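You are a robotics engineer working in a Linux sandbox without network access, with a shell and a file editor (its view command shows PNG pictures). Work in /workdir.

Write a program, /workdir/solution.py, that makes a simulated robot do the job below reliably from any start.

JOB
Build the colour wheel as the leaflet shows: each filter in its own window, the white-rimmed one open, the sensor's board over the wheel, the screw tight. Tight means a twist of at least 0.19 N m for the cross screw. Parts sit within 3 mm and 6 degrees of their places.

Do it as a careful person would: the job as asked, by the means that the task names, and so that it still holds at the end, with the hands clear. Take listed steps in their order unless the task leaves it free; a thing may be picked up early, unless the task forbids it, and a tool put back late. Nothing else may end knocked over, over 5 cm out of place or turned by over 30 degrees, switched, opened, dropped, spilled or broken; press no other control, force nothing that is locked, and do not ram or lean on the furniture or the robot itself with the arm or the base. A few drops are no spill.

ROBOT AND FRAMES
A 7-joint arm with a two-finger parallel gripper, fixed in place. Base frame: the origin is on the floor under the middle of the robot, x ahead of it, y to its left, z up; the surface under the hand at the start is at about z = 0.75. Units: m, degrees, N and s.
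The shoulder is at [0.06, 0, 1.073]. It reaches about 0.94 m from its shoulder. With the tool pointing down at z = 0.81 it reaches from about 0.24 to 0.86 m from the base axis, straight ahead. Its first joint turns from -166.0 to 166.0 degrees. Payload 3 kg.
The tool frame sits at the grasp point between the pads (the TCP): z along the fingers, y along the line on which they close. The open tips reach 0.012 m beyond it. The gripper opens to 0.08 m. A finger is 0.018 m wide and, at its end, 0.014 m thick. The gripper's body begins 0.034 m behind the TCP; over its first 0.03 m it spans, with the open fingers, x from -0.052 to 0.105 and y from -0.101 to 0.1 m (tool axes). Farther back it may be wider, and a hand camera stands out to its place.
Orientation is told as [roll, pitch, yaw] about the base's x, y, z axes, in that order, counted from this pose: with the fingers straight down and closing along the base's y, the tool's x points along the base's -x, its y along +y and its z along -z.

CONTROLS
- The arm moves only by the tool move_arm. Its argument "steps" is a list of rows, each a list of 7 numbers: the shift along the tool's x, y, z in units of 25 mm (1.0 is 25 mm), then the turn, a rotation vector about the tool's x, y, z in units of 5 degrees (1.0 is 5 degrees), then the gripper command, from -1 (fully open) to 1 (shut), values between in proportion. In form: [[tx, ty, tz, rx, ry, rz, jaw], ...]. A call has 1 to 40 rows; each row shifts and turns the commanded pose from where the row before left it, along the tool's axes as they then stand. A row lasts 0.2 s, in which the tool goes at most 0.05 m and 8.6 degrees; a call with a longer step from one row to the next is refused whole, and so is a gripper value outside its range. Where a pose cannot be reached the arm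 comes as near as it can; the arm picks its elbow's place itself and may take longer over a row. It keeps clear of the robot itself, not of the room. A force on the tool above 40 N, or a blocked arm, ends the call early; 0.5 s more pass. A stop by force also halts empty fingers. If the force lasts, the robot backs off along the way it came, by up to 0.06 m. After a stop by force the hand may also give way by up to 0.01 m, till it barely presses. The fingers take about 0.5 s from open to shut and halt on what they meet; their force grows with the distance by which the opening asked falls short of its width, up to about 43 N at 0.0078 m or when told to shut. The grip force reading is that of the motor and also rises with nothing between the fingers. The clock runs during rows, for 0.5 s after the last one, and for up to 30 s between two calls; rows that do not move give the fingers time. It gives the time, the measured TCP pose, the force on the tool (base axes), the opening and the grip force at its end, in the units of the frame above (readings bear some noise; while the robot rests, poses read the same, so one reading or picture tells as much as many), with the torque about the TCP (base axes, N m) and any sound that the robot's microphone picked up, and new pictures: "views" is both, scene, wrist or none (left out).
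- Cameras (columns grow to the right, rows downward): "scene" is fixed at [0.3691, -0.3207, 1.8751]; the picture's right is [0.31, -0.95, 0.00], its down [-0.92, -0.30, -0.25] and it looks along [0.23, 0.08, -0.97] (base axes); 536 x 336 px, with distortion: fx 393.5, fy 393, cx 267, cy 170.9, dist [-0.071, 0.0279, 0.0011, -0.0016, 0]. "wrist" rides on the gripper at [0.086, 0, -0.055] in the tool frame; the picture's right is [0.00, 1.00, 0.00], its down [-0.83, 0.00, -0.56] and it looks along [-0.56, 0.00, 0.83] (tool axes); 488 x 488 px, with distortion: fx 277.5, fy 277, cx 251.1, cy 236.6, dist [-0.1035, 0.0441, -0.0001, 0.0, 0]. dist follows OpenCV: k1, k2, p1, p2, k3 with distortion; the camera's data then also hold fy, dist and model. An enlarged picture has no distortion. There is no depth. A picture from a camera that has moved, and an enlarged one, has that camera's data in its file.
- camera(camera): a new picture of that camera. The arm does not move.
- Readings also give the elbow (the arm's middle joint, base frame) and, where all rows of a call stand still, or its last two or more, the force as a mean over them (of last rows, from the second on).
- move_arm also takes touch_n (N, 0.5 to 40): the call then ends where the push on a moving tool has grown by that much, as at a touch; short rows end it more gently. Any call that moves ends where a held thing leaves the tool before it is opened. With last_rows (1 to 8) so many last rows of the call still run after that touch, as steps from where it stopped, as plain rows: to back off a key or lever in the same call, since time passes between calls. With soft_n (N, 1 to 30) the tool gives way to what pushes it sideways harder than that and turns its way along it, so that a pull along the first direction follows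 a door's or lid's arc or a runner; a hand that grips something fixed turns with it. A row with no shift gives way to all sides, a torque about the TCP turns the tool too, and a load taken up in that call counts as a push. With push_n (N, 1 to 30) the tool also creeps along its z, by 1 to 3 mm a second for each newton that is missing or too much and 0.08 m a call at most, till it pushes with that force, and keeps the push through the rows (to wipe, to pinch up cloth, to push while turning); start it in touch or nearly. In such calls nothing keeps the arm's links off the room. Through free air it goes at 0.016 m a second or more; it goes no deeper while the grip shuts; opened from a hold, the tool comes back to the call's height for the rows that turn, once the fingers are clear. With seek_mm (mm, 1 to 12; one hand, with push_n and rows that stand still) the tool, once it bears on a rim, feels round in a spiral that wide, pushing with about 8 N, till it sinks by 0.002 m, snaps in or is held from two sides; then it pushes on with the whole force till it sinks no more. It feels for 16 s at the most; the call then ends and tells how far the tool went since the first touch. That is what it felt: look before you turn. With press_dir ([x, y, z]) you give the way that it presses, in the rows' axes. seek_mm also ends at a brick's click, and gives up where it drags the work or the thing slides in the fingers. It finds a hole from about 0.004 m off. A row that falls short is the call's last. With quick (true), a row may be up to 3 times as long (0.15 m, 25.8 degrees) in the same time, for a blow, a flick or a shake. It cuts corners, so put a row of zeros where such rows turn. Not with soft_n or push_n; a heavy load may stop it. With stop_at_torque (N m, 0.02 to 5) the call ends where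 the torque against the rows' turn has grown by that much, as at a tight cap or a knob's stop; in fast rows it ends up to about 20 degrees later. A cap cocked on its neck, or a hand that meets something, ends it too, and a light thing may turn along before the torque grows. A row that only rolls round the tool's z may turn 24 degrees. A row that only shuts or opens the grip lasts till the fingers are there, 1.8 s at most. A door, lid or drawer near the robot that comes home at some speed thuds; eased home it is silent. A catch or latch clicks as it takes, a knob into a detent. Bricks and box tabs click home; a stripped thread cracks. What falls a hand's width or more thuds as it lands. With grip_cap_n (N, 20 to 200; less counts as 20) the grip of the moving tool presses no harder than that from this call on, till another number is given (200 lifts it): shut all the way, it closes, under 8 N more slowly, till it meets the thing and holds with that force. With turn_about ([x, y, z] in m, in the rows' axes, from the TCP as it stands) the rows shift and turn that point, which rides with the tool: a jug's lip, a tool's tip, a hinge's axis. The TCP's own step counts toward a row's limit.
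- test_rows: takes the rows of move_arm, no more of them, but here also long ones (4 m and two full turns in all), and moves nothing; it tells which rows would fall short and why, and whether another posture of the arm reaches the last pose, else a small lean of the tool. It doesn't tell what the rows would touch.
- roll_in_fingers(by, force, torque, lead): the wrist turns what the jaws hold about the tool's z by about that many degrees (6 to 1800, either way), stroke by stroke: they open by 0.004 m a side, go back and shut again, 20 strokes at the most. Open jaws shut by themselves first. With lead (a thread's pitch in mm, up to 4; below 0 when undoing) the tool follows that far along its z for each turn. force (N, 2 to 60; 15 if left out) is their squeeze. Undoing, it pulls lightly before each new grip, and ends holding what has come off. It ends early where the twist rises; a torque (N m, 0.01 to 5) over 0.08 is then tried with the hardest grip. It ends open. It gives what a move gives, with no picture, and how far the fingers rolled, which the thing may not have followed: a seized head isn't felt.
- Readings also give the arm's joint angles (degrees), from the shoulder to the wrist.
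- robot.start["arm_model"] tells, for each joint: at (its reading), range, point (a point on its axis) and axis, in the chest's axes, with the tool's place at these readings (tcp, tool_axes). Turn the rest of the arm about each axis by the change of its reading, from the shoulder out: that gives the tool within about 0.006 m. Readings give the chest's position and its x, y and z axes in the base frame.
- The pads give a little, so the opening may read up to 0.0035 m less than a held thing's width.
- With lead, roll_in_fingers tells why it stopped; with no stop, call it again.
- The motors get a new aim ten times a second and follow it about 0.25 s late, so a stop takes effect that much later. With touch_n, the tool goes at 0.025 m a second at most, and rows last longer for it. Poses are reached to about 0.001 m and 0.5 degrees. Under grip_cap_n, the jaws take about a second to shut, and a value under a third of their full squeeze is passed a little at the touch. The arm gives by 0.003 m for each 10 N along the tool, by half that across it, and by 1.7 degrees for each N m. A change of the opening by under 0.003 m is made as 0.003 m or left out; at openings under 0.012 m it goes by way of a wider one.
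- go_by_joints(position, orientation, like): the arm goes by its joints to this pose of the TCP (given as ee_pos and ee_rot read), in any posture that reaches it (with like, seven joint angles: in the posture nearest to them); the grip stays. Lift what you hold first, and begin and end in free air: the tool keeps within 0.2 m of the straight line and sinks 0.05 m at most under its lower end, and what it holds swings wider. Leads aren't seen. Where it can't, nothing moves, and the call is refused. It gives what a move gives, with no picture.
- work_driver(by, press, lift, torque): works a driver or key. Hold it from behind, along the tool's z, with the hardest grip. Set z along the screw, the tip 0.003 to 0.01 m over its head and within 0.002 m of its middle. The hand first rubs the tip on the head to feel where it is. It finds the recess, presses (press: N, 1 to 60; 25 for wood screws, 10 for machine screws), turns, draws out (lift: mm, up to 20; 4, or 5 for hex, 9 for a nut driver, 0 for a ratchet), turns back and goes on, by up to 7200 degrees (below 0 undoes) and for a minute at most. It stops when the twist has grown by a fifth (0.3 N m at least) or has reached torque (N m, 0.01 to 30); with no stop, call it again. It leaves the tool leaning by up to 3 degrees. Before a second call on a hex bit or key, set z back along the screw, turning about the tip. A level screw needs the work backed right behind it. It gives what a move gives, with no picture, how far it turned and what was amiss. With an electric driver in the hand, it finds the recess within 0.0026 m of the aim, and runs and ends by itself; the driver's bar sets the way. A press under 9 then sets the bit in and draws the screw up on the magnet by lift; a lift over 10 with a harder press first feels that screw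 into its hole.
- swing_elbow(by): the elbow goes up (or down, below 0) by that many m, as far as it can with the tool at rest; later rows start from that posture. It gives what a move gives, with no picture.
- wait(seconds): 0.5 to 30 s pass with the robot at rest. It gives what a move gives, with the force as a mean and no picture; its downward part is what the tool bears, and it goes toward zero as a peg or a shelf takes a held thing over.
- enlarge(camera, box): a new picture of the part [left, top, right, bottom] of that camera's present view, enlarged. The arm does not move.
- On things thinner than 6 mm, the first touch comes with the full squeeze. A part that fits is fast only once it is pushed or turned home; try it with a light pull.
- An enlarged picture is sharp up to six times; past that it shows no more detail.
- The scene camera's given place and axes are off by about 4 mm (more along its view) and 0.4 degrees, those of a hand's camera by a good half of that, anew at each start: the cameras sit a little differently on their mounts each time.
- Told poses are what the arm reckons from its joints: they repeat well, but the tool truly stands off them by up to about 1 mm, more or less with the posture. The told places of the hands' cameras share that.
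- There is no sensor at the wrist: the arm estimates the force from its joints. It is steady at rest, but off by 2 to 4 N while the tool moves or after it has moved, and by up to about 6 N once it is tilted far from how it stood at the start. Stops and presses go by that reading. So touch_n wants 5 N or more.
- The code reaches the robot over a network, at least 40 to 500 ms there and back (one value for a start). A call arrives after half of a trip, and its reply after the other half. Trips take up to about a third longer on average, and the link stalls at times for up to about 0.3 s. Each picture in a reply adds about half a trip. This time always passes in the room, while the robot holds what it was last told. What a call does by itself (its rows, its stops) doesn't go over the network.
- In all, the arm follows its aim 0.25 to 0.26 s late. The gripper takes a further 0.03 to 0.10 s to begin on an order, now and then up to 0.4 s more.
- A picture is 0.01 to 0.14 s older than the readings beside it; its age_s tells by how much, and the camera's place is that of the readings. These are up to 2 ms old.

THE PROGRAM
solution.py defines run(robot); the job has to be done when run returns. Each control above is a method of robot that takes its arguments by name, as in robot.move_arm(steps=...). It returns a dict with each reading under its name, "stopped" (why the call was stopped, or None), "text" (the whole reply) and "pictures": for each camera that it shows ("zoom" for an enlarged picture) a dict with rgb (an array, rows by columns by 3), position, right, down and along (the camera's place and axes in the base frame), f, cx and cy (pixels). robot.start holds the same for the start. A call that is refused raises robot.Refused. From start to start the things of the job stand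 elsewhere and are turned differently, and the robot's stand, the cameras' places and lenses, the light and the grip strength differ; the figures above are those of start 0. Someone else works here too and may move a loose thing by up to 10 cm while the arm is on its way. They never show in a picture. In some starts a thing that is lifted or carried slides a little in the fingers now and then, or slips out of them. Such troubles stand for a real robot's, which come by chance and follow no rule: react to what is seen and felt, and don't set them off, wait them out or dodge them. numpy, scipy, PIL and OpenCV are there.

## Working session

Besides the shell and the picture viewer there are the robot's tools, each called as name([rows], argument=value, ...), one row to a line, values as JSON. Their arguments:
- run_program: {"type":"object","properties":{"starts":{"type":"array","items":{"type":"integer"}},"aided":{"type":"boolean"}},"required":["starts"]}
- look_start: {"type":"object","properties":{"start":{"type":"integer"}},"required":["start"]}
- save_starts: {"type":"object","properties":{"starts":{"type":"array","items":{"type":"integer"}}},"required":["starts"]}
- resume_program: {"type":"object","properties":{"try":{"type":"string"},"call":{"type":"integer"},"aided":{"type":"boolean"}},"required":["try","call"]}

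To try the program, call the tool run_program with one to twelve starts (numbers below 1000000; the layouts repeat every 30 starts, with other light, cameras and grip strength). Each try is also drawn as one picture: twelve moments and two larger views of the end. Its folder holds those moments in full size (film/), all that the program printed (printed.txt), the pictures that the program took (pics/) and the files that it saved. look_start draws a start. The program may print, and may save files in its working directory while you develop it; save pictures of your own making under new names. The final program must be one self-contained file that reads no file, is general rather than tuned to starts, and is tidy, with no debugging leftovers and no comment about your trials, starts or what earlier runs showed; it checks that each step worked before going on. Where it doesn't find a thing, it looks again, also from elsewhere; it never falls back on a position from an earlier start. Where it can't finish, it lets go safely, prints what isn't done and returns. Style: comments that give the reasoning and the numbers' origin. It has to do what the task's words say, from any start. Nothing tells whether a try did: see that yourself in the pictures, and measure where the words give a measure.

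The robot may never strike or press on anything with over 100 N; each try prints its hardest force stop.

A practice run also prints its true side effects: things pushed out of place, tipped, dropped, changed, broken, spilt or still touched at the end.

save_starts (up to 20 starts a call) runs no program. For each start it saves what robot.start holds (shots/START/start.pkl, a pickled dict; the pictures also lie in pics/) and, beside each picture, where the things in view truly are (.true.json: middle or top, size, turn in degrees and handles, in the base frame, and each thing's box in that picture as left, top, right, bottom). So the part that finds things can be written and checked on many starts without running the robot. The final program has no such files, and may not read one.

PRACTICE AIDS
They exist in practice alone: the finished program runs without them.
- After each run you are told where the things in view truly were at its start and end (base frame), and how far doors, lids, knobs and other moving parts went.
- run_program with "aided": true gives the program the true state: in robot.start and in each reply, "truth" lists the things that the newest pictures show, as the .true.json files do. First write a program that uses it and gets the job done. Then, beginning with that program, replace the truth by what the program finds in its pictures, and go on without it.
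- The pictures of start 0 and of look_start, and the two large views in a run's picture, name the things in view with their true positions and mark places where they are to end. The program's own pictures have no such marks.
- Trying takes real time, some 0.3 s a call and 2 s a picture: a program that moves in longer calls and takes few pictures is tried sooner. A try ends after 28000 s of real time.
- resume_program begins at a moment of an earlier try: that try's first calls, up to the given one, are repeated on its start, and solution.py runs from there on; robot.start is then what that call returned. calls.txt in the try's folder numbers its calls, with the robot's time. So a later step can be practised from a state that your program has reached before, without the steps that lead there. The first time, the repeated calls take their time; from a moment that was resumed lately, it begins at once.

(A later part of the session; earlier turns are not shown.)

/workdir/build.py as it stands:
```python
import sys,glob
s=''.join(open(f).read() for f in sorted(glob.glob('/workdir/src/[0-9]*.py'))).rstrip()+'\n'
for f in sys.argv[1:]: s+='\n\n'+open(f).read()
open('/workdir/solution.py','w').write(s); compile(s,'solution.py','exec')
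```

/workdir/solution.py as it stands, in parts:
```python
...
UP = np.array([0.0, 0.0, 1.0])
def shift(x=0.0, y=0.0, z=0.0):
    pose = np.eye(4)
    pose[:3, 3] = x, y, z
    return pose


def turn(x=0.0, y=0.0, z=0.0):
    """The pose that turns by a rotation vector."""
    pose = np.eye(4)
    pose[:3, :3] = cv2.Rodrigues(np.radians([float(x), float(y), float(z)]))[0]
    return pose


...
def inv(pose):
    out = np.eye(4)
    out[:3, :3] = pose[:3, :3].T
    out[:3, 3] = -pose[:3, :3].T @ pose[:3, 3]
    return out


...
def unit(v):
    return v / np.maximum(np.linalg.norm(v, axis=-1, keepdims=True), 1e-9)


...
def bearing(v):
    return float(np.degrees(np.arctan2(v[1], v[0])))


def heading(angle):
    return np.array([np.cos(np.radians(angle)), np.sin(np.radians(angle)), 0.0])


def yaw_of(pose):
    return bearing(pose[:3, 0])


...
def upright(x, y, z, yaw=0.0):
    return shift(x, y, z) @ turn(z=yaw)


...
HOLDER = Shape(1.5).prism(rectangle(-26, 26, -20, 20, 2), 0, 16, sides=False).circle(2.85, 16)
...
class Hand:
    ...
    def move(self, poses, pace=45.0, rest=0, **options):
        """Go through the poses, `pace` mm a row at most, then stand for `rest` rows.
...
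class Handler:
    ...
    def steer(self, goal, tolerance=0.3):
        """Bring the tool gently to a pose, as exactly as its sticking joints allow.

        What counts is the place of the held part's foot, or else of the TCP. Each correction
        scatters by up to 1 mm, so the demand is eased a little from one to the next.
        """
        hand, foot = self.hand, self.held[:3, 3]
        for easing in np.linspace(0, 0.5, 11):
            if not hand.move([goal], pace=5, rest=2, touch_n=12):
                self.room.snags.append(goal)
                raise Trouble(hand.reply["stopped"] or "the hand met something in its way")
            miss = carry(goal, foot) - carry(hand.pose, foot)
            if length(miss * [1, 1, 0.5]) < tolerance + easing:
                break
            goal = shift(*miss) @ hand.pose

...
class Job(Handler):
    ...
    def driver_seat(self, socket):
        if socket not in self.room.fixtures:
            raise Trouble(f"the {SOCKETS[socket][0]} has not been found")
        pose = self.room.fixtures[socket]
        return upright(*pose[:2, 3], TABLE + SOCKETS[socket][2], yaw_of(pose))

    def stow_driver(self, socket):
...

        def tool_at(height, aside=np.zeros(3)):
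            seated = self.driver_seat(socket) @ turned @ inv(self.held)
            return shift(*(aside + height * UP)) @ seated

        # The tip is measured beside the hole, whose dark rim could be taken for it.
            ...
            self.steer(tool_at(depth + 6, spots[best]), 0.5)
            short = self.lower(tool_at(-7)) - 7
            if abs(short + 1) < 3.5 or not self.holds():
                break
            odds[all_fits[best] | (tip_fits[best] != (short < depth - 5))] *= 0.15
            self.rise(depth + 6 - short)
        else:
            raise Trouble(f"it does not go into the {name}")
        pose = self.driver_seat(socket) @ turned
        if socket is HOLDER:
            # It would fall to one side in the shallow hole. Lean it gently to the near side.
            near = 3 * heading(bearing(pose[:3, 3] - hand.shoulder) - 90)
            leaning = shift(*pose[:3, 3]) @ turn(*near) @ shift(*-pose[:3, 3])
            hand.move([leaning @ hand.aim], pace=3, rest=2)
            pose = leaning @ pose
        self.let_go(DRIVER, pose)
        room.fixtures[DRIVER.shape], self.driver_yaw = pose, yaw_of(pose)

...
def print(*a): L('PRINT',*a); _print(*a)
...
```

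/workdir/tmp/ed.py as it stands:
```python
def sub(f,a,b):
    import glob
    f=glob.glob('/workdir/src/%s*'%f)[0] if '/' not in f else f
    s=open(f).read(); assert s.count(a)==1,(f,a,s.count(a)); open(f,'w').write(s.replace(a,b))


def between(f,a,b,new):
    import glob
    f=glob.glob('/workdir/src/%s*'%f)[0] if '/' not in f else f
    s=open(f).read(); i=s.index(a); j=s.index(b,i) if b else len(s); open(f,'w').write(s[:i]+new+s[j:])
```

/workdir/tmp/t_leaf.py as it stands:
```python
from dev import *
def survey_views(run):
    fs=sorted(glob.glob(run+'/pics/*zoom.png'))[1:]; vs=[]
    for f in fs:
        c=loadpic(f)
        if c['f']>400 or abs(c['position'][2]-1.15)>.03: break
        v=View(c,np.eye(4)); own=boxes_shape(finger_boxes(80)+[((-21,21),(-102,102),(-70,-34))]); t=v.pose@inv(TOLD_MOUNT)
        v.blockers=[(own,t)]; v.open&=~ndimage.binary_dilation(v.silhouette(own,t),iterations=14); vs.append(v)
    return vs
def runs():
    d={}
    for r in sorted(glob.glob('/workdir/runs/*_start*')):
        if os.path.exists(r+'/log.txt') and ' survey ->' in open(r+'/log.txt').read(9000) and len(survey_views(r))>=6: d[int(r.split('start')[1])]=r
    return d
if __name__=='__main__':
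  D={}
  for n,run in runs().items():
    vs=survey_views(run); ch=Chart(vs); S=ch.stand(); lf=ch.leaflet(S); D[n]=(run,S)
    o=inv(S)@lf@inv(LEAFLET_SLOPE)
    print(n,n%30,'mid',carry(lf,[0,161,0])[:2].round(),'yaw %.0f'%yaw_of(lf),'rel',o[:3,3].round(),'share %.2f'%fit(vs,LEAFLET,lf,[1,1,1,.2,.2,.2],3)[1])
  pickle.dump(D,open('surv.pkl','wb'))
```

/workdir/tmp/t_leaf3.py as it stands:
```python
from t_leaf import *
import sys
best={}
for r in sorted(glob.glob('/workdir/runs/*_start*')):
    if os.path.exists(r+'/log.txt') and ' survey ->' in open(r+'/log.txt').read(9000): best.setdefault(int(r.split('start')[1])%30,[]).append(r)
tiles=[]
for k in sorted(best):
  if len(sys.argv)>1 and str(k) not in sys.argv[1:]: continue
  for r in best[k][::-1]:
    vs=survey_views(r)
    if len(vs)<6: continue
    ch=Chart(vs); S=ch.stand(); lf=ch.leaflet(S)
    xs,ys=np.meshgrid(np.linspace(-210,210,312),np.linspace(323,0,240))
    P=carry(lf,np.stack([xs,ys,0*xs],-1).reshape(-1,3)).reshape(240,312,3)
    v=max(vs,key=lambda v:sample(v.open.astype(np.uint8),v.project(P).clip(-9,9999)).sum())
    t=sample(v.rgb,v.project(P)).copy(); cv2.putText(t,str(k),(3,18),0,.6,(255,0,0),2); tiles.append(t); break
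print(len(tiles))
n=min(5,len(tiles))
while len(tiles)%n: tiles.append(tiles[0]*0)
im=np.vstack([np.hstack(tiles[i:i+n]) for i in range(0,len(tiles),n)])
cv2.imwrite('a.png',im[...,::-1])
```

```bash
cd /workdir && cp -r src tmp/src_046 && cd tmp && python3 - <<'E'
from ed import *
sub('80','''or "the hand met something in its way")''','''or "the arm is stretched to its limit")''')
sub('90','''        def tool_at(height, aside=np.zeros(3)):
            seated = self.driver_seat(socket) @ turned @ inv(self.held)
            return shift(*(aside + height * UP)) @ seated
''','''        def leaning(by):
            foot = self.driver_seat(socket)
            to_robot = heading(bearing(foot[:3, 3] - hand.shoulder) - 90 - yaw_of(foot))
            return foot @ turn(*by * to_robot) @ turned

        def tool_at(height, aside=np.zeros(3)):
            """A lean of one degree is within the holes' play, and gains 6 mm of reach."""
            return shift(*(aside + height * UP)) @ leaning(1) @ inv(self.held)
''')
sub('90','''        pose = self.driver_seat(socket) @ turned
        if socket is HOLDER:
            # It would fall to one side in the shallow hole. Lean it gently to the near side.
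            near = 3 * heading(bearing(pose[:3, 3] - hand.shoulder) - 90)
            leaning = shift(*pose[:3, 3]) @ turn(*near) @ shift(*-pose[:3, 3])
            hand.move([leaning @ hand.aim], pace=3, rest=2)
            pose = leaning @ pose
''','''        pose = leaning(1)
        if socket is HOLDER:
            # It would fall to one side in the shallow hole. Lean it gently to the near side.
            pose = leaning(3)
            hand.move([pose @ inv(leaning(1)) @ hand.aim], pace=3, rest=2)
''')
E
python3 - <<'E'
from dev import *
sh=np.array([60,0,1073.])
for xy,yaw in (((800,300),121),((700,-400),-90)):
    foot=upright(*xy,756,yaw); ax=heading(bearing(foot[:3,3]-sh)-90-yaw_of(foot)); p=foot@turn(*3*ax)@turn(z=45)
    old=shift(*foot[:3,3])@turn(*3*heading(bearing(foot[:3,3]-sh)-90))@shift(*-foot[:3,3])@foot@turn(z=45)
    print(p[:3,2], unit((sh-foot[:3,3])[:2]), np.abs(p-old).max())
E
cd /workdir && python3 build.py && python3 tmp/lint.py && awk 'length>100' solution.py; md5sum solution.py; tail -3 solution.py; cp solution.py tmp/clean_047.py
```

```text
[-0.05 -0.02  1.  ] [-0.93 -0.38] 1.1102230246251565e-16
[-0.04  0.03  1.  ] [-0.85  0.53] 1.3877787807814457e-17
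unused {'run': [2376]}
is_dark 386 {'hue'}
undefined set()
[]
blank runs [] 2383
baffe1f99bbf6510d7cbcd27d057a53e  solution.py
    except (Trouble, robot.Refused) as trouble:
        print(f"Stopped: {trouble}")
    job.finish()
```

```bash
cd /workdir && md5sum solution.py tmp/clean_047.py
```

```text
baffe1f99bbf6510d7cbcd27d057a53e  solution.py
baffe1f99bbf6510d7cbcd27d057a53e  tmp/clean_047.py
```

run_program(starts=[142,143,144,146,147,148,149,150,151,169])

```text
start 142: the program ran to its end; ended at 1594 s after 656 calls; force stops 0; side effects: none; picture: runs/047_start142/film.png
truly, at the start (base frame, m): shaft spacer middle [0.75, -0.263, 0.756], turned -117.0 degrees; wheel disc middle [0.598, -0.036, 0.757], turned 85.0 degrees; red filter middle [0.483, -0.315, 0.758], turned -17.0 degrees; orange filter middle [0.553, -0.589, 0.758], turned 47.0 degrees; yellow filter middle [0.471, -0.483, 0.758], turned 83.0 degrees; green filter middle [0.492, -0.192, 0.758], turned 130.0 degrees; teal filter middle [0.525, -0.416, 0.758], turned 127.0 degrees; blue filter middle [0.529, -0.48, 0.758], turned 52.0 degrees; purple filter middle [0.797, -0.477, 0.758], turned -40.0 degrees; pink filter middle [0.605, -0.516, 0.758], turned 134.0 degrees; retaining disc middle [0.78, -0.119, 0.756], turned -8.0 degrees; home sensor middle [0.761, 0.09, 0.764], turned -13.0 degrees; cooling fan middle [0.632, 0.092, 0.757], turned 33.0 degrees; cross screw middle [0.81, -0.307, 0.759], turned 159.0 degrees
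truly, at the end (base frame, m): wheel disc middle [0.625, -0.25, 0.814], turned -89.0 degrees; red filter middle [0.587, -0.283, 0.813], turned -14.0 degrees; orange filter middle [0.618, -0.299, 0.813], turned 78.0 degrees; yellow filter middle [0.651, -0.293, 0.813], turned 104.0 degrees; green filter middle [0.672, -0.266, 0.813], turned 140.0 degrees; teal filter middle [0.672, -0.232, 0.813], turned -162.0 degrees; blue filter middle [0.649, -0.206, 0.813], turned 43.0 degrees; purple filter middle [0.615, -0.201, 0.813], turned -31.0 degrees; pink filter middle [0.586, -0.218, 0.813], turned 66.0 degrees; retaining disc middle [0.625, -0.25, 0.827], turned -27.0 degrees; home sensor middle [0.618, -0.33, 0.809], turned -90.0 degrees; cooling fan middle [0.675, -0.353, 0.803], turned 0.0 degrees; cross screw middle [0.625, -0.25, 0.828], turned -98.0 degrees; screw holder middle [0.693, -0.46, 0.758], turned -90.0 degrees; cross screwdriver middle [0.743, -0.607, 0.851], turned -88.0 degrees; leaflet middle [0.999, -0.3, 0.883], turned -96.0 degrees
pink filter: it is no longer where it was
The colour wheel is built.

start 143: the program ran to its end; ended at 1308 s after 611 calls; force stops 0; side effects: none; picture: runs/047_start143/film.png
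truly, at the start (base frame, m): shaft spacer middle [0.744, 0.112, 0.756], turned -64.0 degrees; wheel disc middle [0.431, 0.312, 0.757], turned 31.0 degrees; red filter middle [0.523, -0.04, 0.758], turned -144.0 degrees; orange filter middle [0.499, 0.075, 0.758], turned -110.0 degrees; yellow filter middle [0.752, -0.08, 0.758], turned 111.0 degrees; green filter middle [0.458, 0.018, 0.758], turned -180.0 degrees; teal filter middle [0.611, -0.175, 0.758], turned 16.0 degrees; blue filter middle [0.796, -0.01, 0.758], turned 138.0 degrees; purple filter middle [0.404, -0.14, 0.758], turned 38.0 degrees; pink filter middle [0.802, 0.104, 0.758], turned 118.0 degrees; retaining disc middle [0.786, 0.316, 0.756], turned 110.0 degrees; home sensor middle [0.796, 0.194, 0.764], turned -156.0 degrees; cooling fan middle [0.624, 0.491, 0.757], turned -43.0 degrees; screw holder middle [0.695, -0.06, 0.758], turned -90.0 degrees
truly, at the end (base frame, m): wheel disc middle [0.625, 0.15, 0.814], turned -89.0 degrees; red filter middle [0.587, 0.117, 0.813], turned -153.0 degrees; orange filter middle [0.617, 0.101, 0.813], turned 51.0 degrees; yellow filter middle [0.651, 0.108, 0.813], turned -150.0 degrees; green filter middle [0.672, 0.134, 0.813], turned -177.0 degrees; teal filter middle [0.671, 0.168, 0.813], turned 79.0 degrees; blue filter middle [0.649, 0.194, 0.813], turned 119.0 degrees; purple filter middle [0.615, 0.199, 0.813], turned 68.0 degrees; pink filter middle [0.586, 0.182, 0.813], turned 141.0 degrees; retaining disc middle [0.625, 0.15, 0.827], turned 97.0 degrees; home sensor middle [0.617, 0.07, 0.809], turned -90.0 degrees; cooling fan middle [0.675, 0.047, 0.803], turned 0.0 degrees; cross screw middle [0.625, 0.15, 0.828], turned -174.0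 degrees; screw holder middle [0.694, -0.059, 0.758], turned -91.0 degrees; leaflet middle [0.993, 0.148, 0.883], turned -94.0 degrees; cross screwdriver middle [0.766, -0.197, 0.851], turned -85.0 degrees
red filter: it is no longer where it was
The colour wheel is built.

start 144: the program ran to its end; ended at 1432 s after 668 calls; force stops 0; side effects: none; picture: runs/047_start144/film.png
truly, at the start (base frame, m): shaft spacer middle [0.492, -0.183, 0.756], turned -131.0 degrees; wheel disc middle [0.454, -0.042, 0.757], turned -108.0 degrees; red filter middle [0.659, -0.42, 0.758], turned 179.0 degrees; orange filter middle [0.512, -0.442, 0.758], turned -77.0 degrees; yellow filter middle [0.66, -0.541, 0.758], turned 108.0 degrees; green filter middle [0.579, -0.511, 0.758], turned -95.0 degrees; teal filter middle [0.383, -0.595, 0.758], turned -97.0 degrees; blue filter middle [0.572, -0.401, 0.758], turned -56.0 degrees; purple filter middle [0.476, -0.275, 0.758], turned 149.0 degrees; pink filter middle [0.534, -0.629, 0.758], turned -76.0 degrees; retaining disc middle [0.75, 0.076, 0.756], turned 152.0 degrees; home sensor middle [0.46, 0.323, 0.764], turned -26.0 degrees; cooling fan middle [0.464, 0.198, 0.757], turned 41.0 degrees; cross screw middle [0.808, -0.207, 0.759], turned -123.0 degrees
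truly, at the end (base frame, m): wheel disc middle [0.625, -0.15, 0.814], turned -89.0 degrees; red filter middle [0.587, -0.184, 0.813], turned -179.0 degrees; orange filter middle [0.617, -0.199, 0.813], turned -46.0 degrees; yellow filter middle [0.651, -0.193, 0.813], turned 25.0 degrees; green filter middle [0.672, -0.166, 0.813], turned -62.0 degrees; teal filter middle [0.671, -0.132, 0.813], turned -112.0 degrees; blue filter middle [0.649, -0.106, 0.813], turned -35.0 degrees; purple filter middle [0.615, -0.101, 0.813], turned -180.0 degrees; pink filter middle [0.586, -0.119, 0.813], turned -35.0 degrees; retaining disc middle [0.625, -0.15, 0.827], turned 136.0 degrees; home sensor middle [0.617, -0.23, 0.809], turned -90.0 degrees; cooling fan middle [0.675, -0.253, 0.802], turned 0.0 degrees; cross screw middle [0.625, -0.15, 0.828], turned -87.0 degrees; screw holder middle [0.693, -0.36, 0.758], turned -90.0 degrees; leaflet middle [0.973, -0.121, 0.883], turned -82.0 degrees; cross screwdriver middle [0.78, -0.493, 0.851], turned -59.0 degrees
yellow filter: it is no longer where it was
teal filter: stopped in row 16: the held thing left the tool; the commanded pose is now the measured one
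The colour wheel is built.

start 146: the program ran to its end; ended at 1468 s after 668 calls; force stops 0; side effects: none; picture: runs/047_start146/film.png
truly, at the start (base frame, m): shaft spacer middle [0.454, 0.491, 0.756], turned -103.0 degrees; wheel disc middle [0.328, 0.57, 0.757], turned 66.0 degrees; red filter middle [0.641, 0.46, 0.758], turned 76.0 degrees; orange filter middle [0.772, -0.08, 0.758], turned -36.0 degrees; yellow filter middle [0.906, 0.125, 0.758], turned -75.0 degrees; green filter middle [0.54, 0.225, 0.758], turned 85.0 degrees; teal filter middle [0.476, 0.171, 0.758], turned -76.0 degrees; blue filter middle [0.649, 0.071, 0.758], turned 92.0 degrees; purple filter middle [0.825, 0.075, 0.758], turned -45.0 degrees; pink filter middle [0.731, 0.444, 0.758], turned -4.0 degrees; retaining disc middle [0.623, 0.568, 0.756], turned -123.0 degrees; home sensor middle [0.425, 0.195, 0.764], turned 81.0 degrees; cooling fan middle [0.365, 0.731, 0.757], turned 9.0 degrees
truly, at the end (base frame, m): wheel disc middle [0.583, 0.371, 0.814], turned -47.0 degrees; red filter middle [0.578, 0.322, 0.813], turned -142.0 degrees; orange filter middle [0.61, 0.33, 0.813], turned -3.0 degrees; yellow filter middle [0.631, 0.357, 0.813], turned -83.0 degrees; green filter middle [0.629, 0.391, 0.813], turned 98.0 degrees; teal filter middle [0.606, 0.415, 0.813], turned -41.0 degrees; blue filter middle [0.572, 0.42, 0.813], turned 115.0 degrees; purple filter middle [0.543, 0.401, 0.813], turned -14.0 degrees; pink filter middle [0.534, 0.368, 0.813], turned 19.0 degrees; retaining disc middle [0.583, 0.371, 0.827], turned -81.0 degrees; home sensor middle [0.634, 0.309, 0.809], turned -45.0 degrees; cooling fan middle [0.691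, 0.334, 0.803], turned -45.0 degrees; cross screw middle [0.583, 0.371, 0.828], turned 105.0 degrees; leaflet middle [0.819, 0.61, 0.883], turned -47.0 degrees; screw holder middle [0.776, 0.27, 0.758], turned -45.0 degrees; cross screwdriver middle [0.943, 0.234, 0.851], turned -24.0 degrees
wheel disc: it is no longer where it was
The colour wheel is built.

start 147: the program ran to its end; ended at 1340 s after 618 calls; force stops 0; side effects: none; picture: runs/047_start147/film.png
truly, at the start (base frame, m): shaft spacer middle [0.798, 0.08, 0.756], turned -1.0 degrees; wheel disc middle [0.586, 0.18, 0.757], turned -46.0 degrees; red filter middle [0.862, 0.069, 0.758], turned -163.0 degrees; orange filter middle [0.552, -0.314, 0.758], turned -113.0 degrees; yellow filter middle [0.726, -0.316, 0.758], turned -107.0 degrees; green filter middle [0.783, -0.004, 0.758], turned 143.0 degrees; teal filter middle [0.57, -0.376, 0.758], turned -31.0 degrees; blue filter middle [0.419, -0.108, 0.758], turned -57.0 degrees; purple filter middle [0.54, -0.011, 0.758], turned 20.0 degrees; pink filter middle [0.82, -0.168, 0.758], turned -77.0 degrees; retaining disc middle [0.798, 0.242, 0.756], turned 163.0 degrees; home sensor middle [0.55, 0.332, 0.764], turned -38.0 degrees; cooling fan middle [0.64, 0.421, 0.757], turned -18.0 degrees
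truly, at the end (base frame, m): wheel disc middle [0.675, 0.0, 0.814], turned -88.0 degrees; red filter middle [0.638, -0.034, 0.813], turned -128.0 degrees; orange filter middle [0.668, -0.05, 0.813], turned -60.0 degrees; yellow filter middle [0.702, -0.043, 0.813], turned -75.0 degrees; green filter middle [0.722, -0.016, 0.813], turned -161.0 degrees; teal filter middle [0.721, 0.018, 0.813], turned -130.0 degrees; blue filter middle [0.698, 0.044, 0.813], turned 106.0 degrees; purple filter middle [0.665, 0.048, 0.813], turned 62.0 degrees; pink filter middle [0.636, 0.03, 0.813], turned -44.0 degrees; retaining disc middle [0.675, 0.0, 0.827], turned 158.0 degrees; home sensor middle [0.667, -0.08, 0.809], turned -90.0 degrees; cooling fan middle [0.725, -0.103, 0.802], turned -90.0 degrees; cross screw middle [0.675, 0.0, 0.828], turned -113.0 degrees; leaflet middle [1.003, 0.079, 0.883], turned -90.0 degrees; screw holder middle [0.744, -0.21, 0.758], turned -90.0 degrees; cross screwdriver middle [0.804, -0.364, 0.851], turned -111.0 degrees
The colour wheel is built.

start 148: the program ran to its end; ended at 1276 s after 609 calls; force stops 0; side effects: none; picture: runs/047_start148/film.png
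truly, at the start (base frame, m): shaft spacer middle [0.506, 0.084, 0.756], turned -103.0 degrees; wheel disc middle [0.5, 0.203, 0.757], turned -11.0 degrees; red filter middle [0.403, -0.419, 0.758], turned 2.0 degrees; orange filter middle [0.471, -0.216, 0.758], turned -140.0 degrees; yellow filter middle [0.41, -0.337, 0.758], turned 121.0 degrees; green filter middle [0.702, -0.344, 0.758], turned 85.0 degrees; teal filter middle [0.517, -0.479, 0.758], turned -20.0 degrees; blue filter middle [0.521, -0.424, 0.758], turned 95.0 degrees; purple filter middle [0.573, -0.252, 0.758], turned -21.0 degrees; pink filter middle [0.803, -0.06, 0.758], turned -51.0 degrees; retaining disc middle [0.731, 0.262, 0.756], turned -148.0 degrees; home sensor middle [0.791, 0.038, 0.764], turned -114.0 degrees; cooling fan middle [0.509, 0.385, 0.757], turned 177.0 degrees
truly, at the end (base frame, m): wheel disc middle [0.625, -0.05, 0.814], turned -88.0 degrees; red filter middle [0.587, -0.084, 0.813], turned 23.0 degrees; orange filter middle [0.617, -0.1, 0.813], turned -9.0 degrees; yellow filter middle [0.651, -0.093, 0.813], turned 22.0 degrees; green filter middle [0.672, -0.066, 0.813], turned 105.0 degrees; teal filter middle [0.671, -0.032, 0.813], turned -109.0 degrees; blue filter middle [0.648, -0.006, 0.813], turned 86.0 degrees; purple filter middle [0.614, -0.001, 0.813], turned 111.0 degrees; pink filter middle [0.585, -0.02, 0.813], turned 89.0 degrees; retaining disc middle [0.625, -0.05, 0.827], turned -178.0 degrees; home sensor middle [0.617, -0.131, 0.809], turned -90.0 degrees; cooling fan middle [0.675, -0.153, 0.803], turned 90.0 degrees; cross screw middle [0.625, -0.05, 0.828], turned -158.0 degrees; screw holder middle [0.692, -0.259, 0.758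], turned -90.0 degrees; leaflet middle [0.973, -0.075, 0.883], turned -83.0 degrees; cross screwdriver middle [0.802, -0.407, 0.851], turned 13.0 degrees
The colour wheel is built.

start 149: the program ran to its end; ended at 1236 s after 606 calls; force stops 0; side effects: none; picture: runs/047_start149/film.png
truly, at the start (base frame, m): shaft spacer middle [0.444, 0.308, 0.756], turned -42.0 degrees; wheel disc middle [0.325, 0.418, 0.757], turned -86.0 degrees; red filter middle [0.573, 0.56, 0.758], turned -7.0 degrees; orange filter middle [0.511, 0.156, 0.758], turned 54.0 degrees; yellow filter middle [0.728, 0.408, 0.758], turned 76.0 degrees; green filter middle [0.786, 0.13, 0.758], turned 84.0 degrees; teal filter middle [0.711, 0.267, 0.758], turned -151.0 degrees; blue filter middle [0.748, 0.17, 0.758], turned 175.0 degrees; purple filter middle [0.62, -0.032, 0.758], turned 156.0 degrees; pink filter middle [0.651, 0.554, 0.758], turned -5.0 degrees; retaining disc middle [0.361, 0.682, 0.756], turned -167.0 degrees; home sensor middle [0.47, 0.559, 0.764], turned 117.0 degrees; cooling fan middle [0.519, 0.61, 0.757], turned -108.0 degrees; cross screw middle [0.553, 0.098, 0.759], turned 119.0 degrees
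truly, at the end (base frame, m): wheel disc middle [0.548, 0.406, 0.814], turned -47.0 degrees; red filter middle [0.542, 0.356, 0.813], turned -55.0 degrees; orange filter middle [0.575, 0.364, 0.813], turned 60.0 degrees; yellow filter middle [0.595, 0.391, 0.813], turned 108.0 degrees; green filter middle [0.594, 0.425, 0.813], turned 77.0 degrees; teal filter middle [0.571, 0.451, 0.813], turned -148.0 degrees; blue filter middle [0.537, 0.454, 0.813], turned -162.0 degrees; purple filter middle [0.508, 0.436, 0.813], turned -162.0 degrees; pink filter middle [0.498, 0.404, 0.813], turned -2.0 degrees; retaining disc middle [0.548, 0.406, 0.827], turned 166.0 degrees; home sensor middle [0.599, 0.344, 0.809], turned -45.0 degrees; cooling fan middle [0.656, 0.369, 0.803], turned -135.0 degrees; cross screw middle [0.548, 0.407, 0.828], turned 43.0 degrees; cross screwdriver middle [0.809, 0.229, 0.851], turned -60.0 degrees; screw holder middle [0.746, 0.308, 0.758], turned -45.0 degrees; leaflet middle [0.844, 0.6, 0.883], turned -40.0 degrees
orange filter: stopped in row 5: the held thing left the tool; the commanded pose is now the measured one
The colour wheel is built.

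start 150: the program ran to its end; ended at 1687 s after 688 calls; force stops 0; side effects: none; picture: runs/047_start150/film.png
truly, at the start (base frame, m): shaft spacer middle [0.739, -0.058, 0.756], turned -115.0 degrees; wheel disc middle [0.522, 0.006, 0.757], turned -112.0 degrees; red filter middle [0.382, -0.499, 0.758], turned 90.0 degrees; orange filter middle [0.507, -0.37, 0.758], turned 102.0 degrees; yellow filter middle [0.489, -0.427, 0.758], turned 168.0 degrees; green filter middle [0.61, -0.618, 0.758], turned 48.0 degrees; teal filter middle [0.41, -0.389, 0.758], turned 165.0 degrees; blue filter middle [0.768, -0.432, 0.758], turned -92.0 degrees; purple filter middle [0.774, -0.164, 0.758], turned 78.0 degrees; pink filter middle [0.718, -0.536, 0.758], turned 72.0 degrees; retaining disc middle [0.682, 0.2, 0.756], turned 83.0 degrees; home sensor middle [0.819, -0.027, 0.764], turned -92.0 degrees; cooling fan middle [0.778, 0.093, 0.757], turned 92.0 degrees; cross screw middle [0.478, -0.207, 0.759], turned 81.0 degrees
truly, at the end (base frame, m): wheel disc middle [0.625, -0.2, 0.814], turned -88.0 degrees; red filter middle [0.587, -0.234, 0.813], turned 115.0 degrees; orange filter middle [0.617, -0.249, 0.813], turned 117.0 degrees; yellow filter middle [0.651, -0.243, 0.813], turned 172.0 degrees; green filter middle [0.672, -0.216, 0.813], turned 20.0 degrees; teal filter middle [0.671, -0.182, 0.813], turned 117.0 degrees; blue filter middle [0.649, -0.156, 0.813], turned -60.0 degrees; purple filter middle [0.615, -0.151, 0.813], turned 101.0 degrees; pink filter middle [0.586, -0.17, 0.813], turned 5.0 degrees; retaining disc middle [0.625, -0.2, 0.827], turned 58.0 degrees; home sensor middle [0.617, -0.28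, 0.809], turned -90.0 degrees; cooling fan middle [0.675, -0.303, 0.802], turned 0.0 degrees; cross screw middle [0.625, -0.2, 0.828], turned -102.0 degrees; screw holder middle [0.693, -0.409, 0.758], turned -91.0 degrees; leaflet middle [0.952, -0.159, 0.883], turned -91.0 degrees; cross screwdriver middle [0.81, -0.541, 0.851], turned -90.0 degrees
The colour wheel is built.

start 151: the program ran to its end; ended at 1279 s after 634 calls; force stops 0; side effects: none; picture: runs/047_start151/film.png
truly, at the start (base frame, m): shaft spacer middle [0.524, -0.128, 0.756], turned 48.0 degrees; wheel disc middle [0.44, -0.321, 0.757], turned -135.0 degrees; red filter middle [0.017, -0.526, 0.758], turned -106.0 degrees; orange filter middle [0.253, -0.391, 0.758], turned 154.0 degrees; yellow filter middle [0.2, -0.61, 0.758], turned -49.0 degrees; green filter middle [0.0, -0.737, 0.758], turned 172.0 degrees; teal filter middle [0.182, -0.544, 0.758], turned -72.0 degrees; blue filter middle [0.072, -0.705, 0.758], turned 102.0 degrees; purple filter middle [0.123, -0.647, 0.758], turned 154.0 degrees; pink filter middle [0.527, -0.582, 0.758], turned 161.0 degrees; retaining disc middle [0.576, -0.401, 0.756], turned -165.0 degrees; home sensor middle [0.664, -0.47, 0.764], turned 46.0 degrees; cooling fan middle [0.711, -0.341, 0.757], turned -39.0 degrees
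truly, at the end (base frame, m): wheel disc middle [0.371, -0.513, 0.814], turned -134.0 degrees; red filter middle [0.321, -0.51, 0.813], turned -90.0 degrees; orange filter middle [0.331, -0.542, 0.813], turned 160.0 degrees; yellow filter middle [0.359, -0.561, 0.813], turned -73.0 degrees; green filter middle [0.393, -0.558, 0.813], turned -151.0 degrees; teal filter middle [0.416, -0.534, 0.813], turned 4.0 degrees; blue filter middle [0.419, -0.499, 0.813], turned 97.0 degrees; purple filter middle [0.399, -0.471, 0.813], turned -171.0 degrees; pink filter middle [0.366, -0.464, 0.813], turned -122.0 degrees; retaining disc middle [0.371, -0.513, 0.827], turned 172.0 degrees; home sensor middle [0.309, -0.563, 0.809], turned -135.0 degrees; cooling fan middle [0.334, -0.621, 0.803], turned -135.0 degrees; cross screw middle [0.371, -0.513, 0.828], turned 51.0 degrees; leaflet middle [0.581, -0.756, 0.883], turned -134.0 degrees; screw holder middle [0.271, -0.707, 0.758], turned -135.0 degrees; cross screwdriver middle [0.183, -0.794, 0.851], turned -95.0 degrees
The colour wheel is built.

start 169: the program ran to its end; ended at 1152 s after 545 calls; force stops 0; side effects: none; picture: runs/047_start169/film.png
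truly, at the start (base frame, m): shaft spacer middle [0.157, 0.784, 0.756], turned 42.0 degrees; wheel disc middle [0.265, 0.541, 0.757], turned 135.0 degrees; red filter middle [0.606, 0.29, 0.758], turned 36.0 degrees; orange filter middle [0.648, 0.333, 0.758], turned -134.0 degrees; yellow filter middle [0.464, 0.293, 0.758], turned 53.0 degrees; green filter middle [0.619, 0.542, 0.758], turned -77.0 degrees; teal filter middle [0.634, 0.113, 0.758], turned 12.0 degrees; blue filter middle [0.611, 0.19, 0.758], turned 78.0 degrees; purple filter middle [0.388, 0.348, 0.758], turned -78.0 degrees; pink filter middle [0.428, 0.617, 0.758], turned -105.0 degrees; retaining disc middle [0.402, 0.757, 0.756], turned -128.0 degrees; home sensor middle [0.337, 0.713, 0.764], turned -96.0 degrees; cooling fan middle [0.458, 0.686, 0.757], turned -8.0 degrees; cross screw middle [0.589, 0.334, 0.759], turned -35.0 degrees
truly, at the end (base frame, m): wheel disc middle [0.477, 0.477, 0.814], turned -44.0 degrees; red filter middle [0.474, 0.427, 0.813], turned 1.0 degrees; orange filter middle [0.507, 0.437, 0.813], turned -100.0 degrees; yellow filter middle [0.525, 0.465, 0.813], turned 78.0 degrees; green filter middle [0.522, 0.499, 0.813], turned -41.0 degrees; teal filter middle [0.498, 0.523, 0.813], turned 88.0 degrees; blue filter middle [0.463, 0.525, 0.813], turned 83.0 degrees; purple filter middle [0.436, 0.505, 0.813], turned -52.0 degrees; pink filter middle [0.428, 0.472, 0.813], turned -99.0 degrees; retaining disc middle [0.477, 0.477, 0.827], turned -124.0 degrees; home sensor middle [0.529, 0.415, 0.809], turned -45.0 degrees; cooling fan middle [0.586, 0.44, 0.803], turned -135.0 degrees; cross screw middle [0.477, 0.477, 0.828], turned 66.0 degrees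; screw holder middle [0.676, 0.378, 0.758], turned -45.0 degrees; leaflet middle [0.658, 0.784, 0.883], turned -38.0 degrees; cross screwdriver middle [0.808, 0.28, 0.851], turned -36.0 degrees
The colour wheel is built.
```

```bash
cd /workdir && ls runs/047_start147/film | tr '\n' ' '; cd tmp && python3 t_leaf3.py 25 27 28 >/dev/null 2>&1; cp a.png b.png; python3 - <<'E'
import cv2,glob,numpy as np
ims=[]
for r in sorted(glob.glob('/workdir/runs/047_*')):
    f=sorted(glob.glob(r+'/pics/*_zoom.png'),key=lambda f:int(f.split('/')[-1].split('_')[0]))[-2]
    im=cv2.resize(cv2.imread(f),(300,300)); im=(255*(im/255.)**.75).astype(np.uint8); cv2.putText(im,r[-3:],(4,18),0,.6,(0,255,255),2); ims.append(im)
cv2.imwrite('/workdir/tmp/a.png',np.vstack([np.hstack(ims[:5]),np.hstack(ims[5:])]))
E
cd /workdir; md5sum solution.py runs/047_start169/solution.py; grep -nE "open\(|pickle|imwrite|truth|start [0-9]|trial" solution.py | head; for r in runs/047_*; do echo -n "${r: -3}:$(grep -c work_driver $r/calls.txt) "; done
```

```text
00_0s.png 01_46s.png 02_93s.png 03_135s.png 04_189s.png 05_266s.png 06_416s.png 07_581s.png 08_751s.png 09_884s.png 10_1164s.png 11_1340s.png baffe1f99bbf6510d7cbcd27d057a53e  solution.py
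baffe1f99bbf6510d7cbcd27d057a53e  runs/047_start169/solution.py
142:3 143:4 144:4 146:4 147:3 148:3 149:4 150:3 151:3 169:3 
```

View /workdir/tmp/a.png

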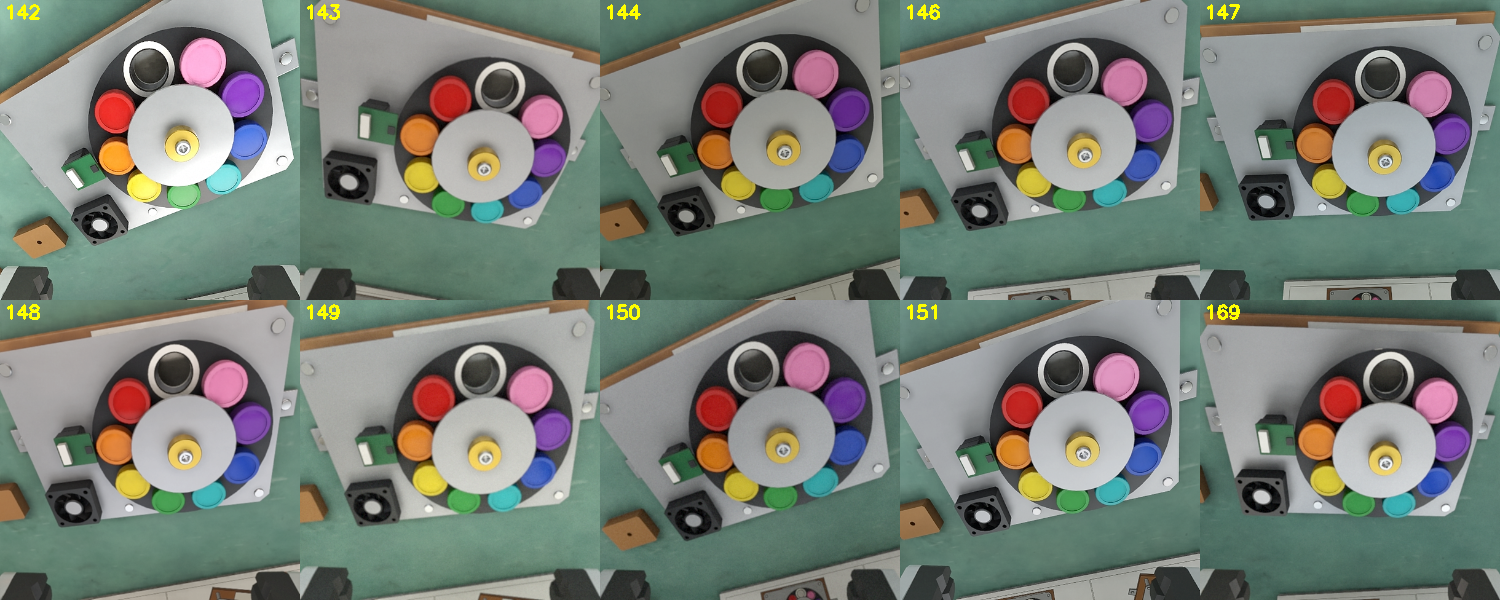

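View /workdir/tmp/b.png

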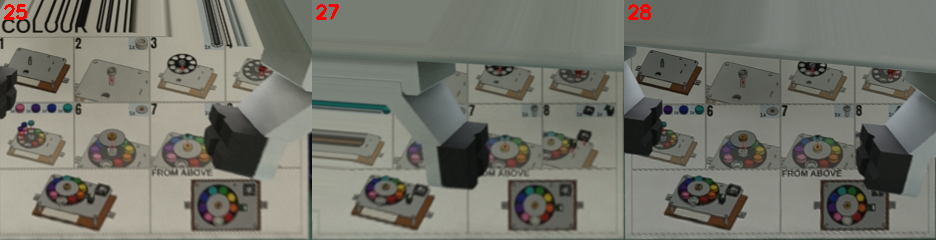

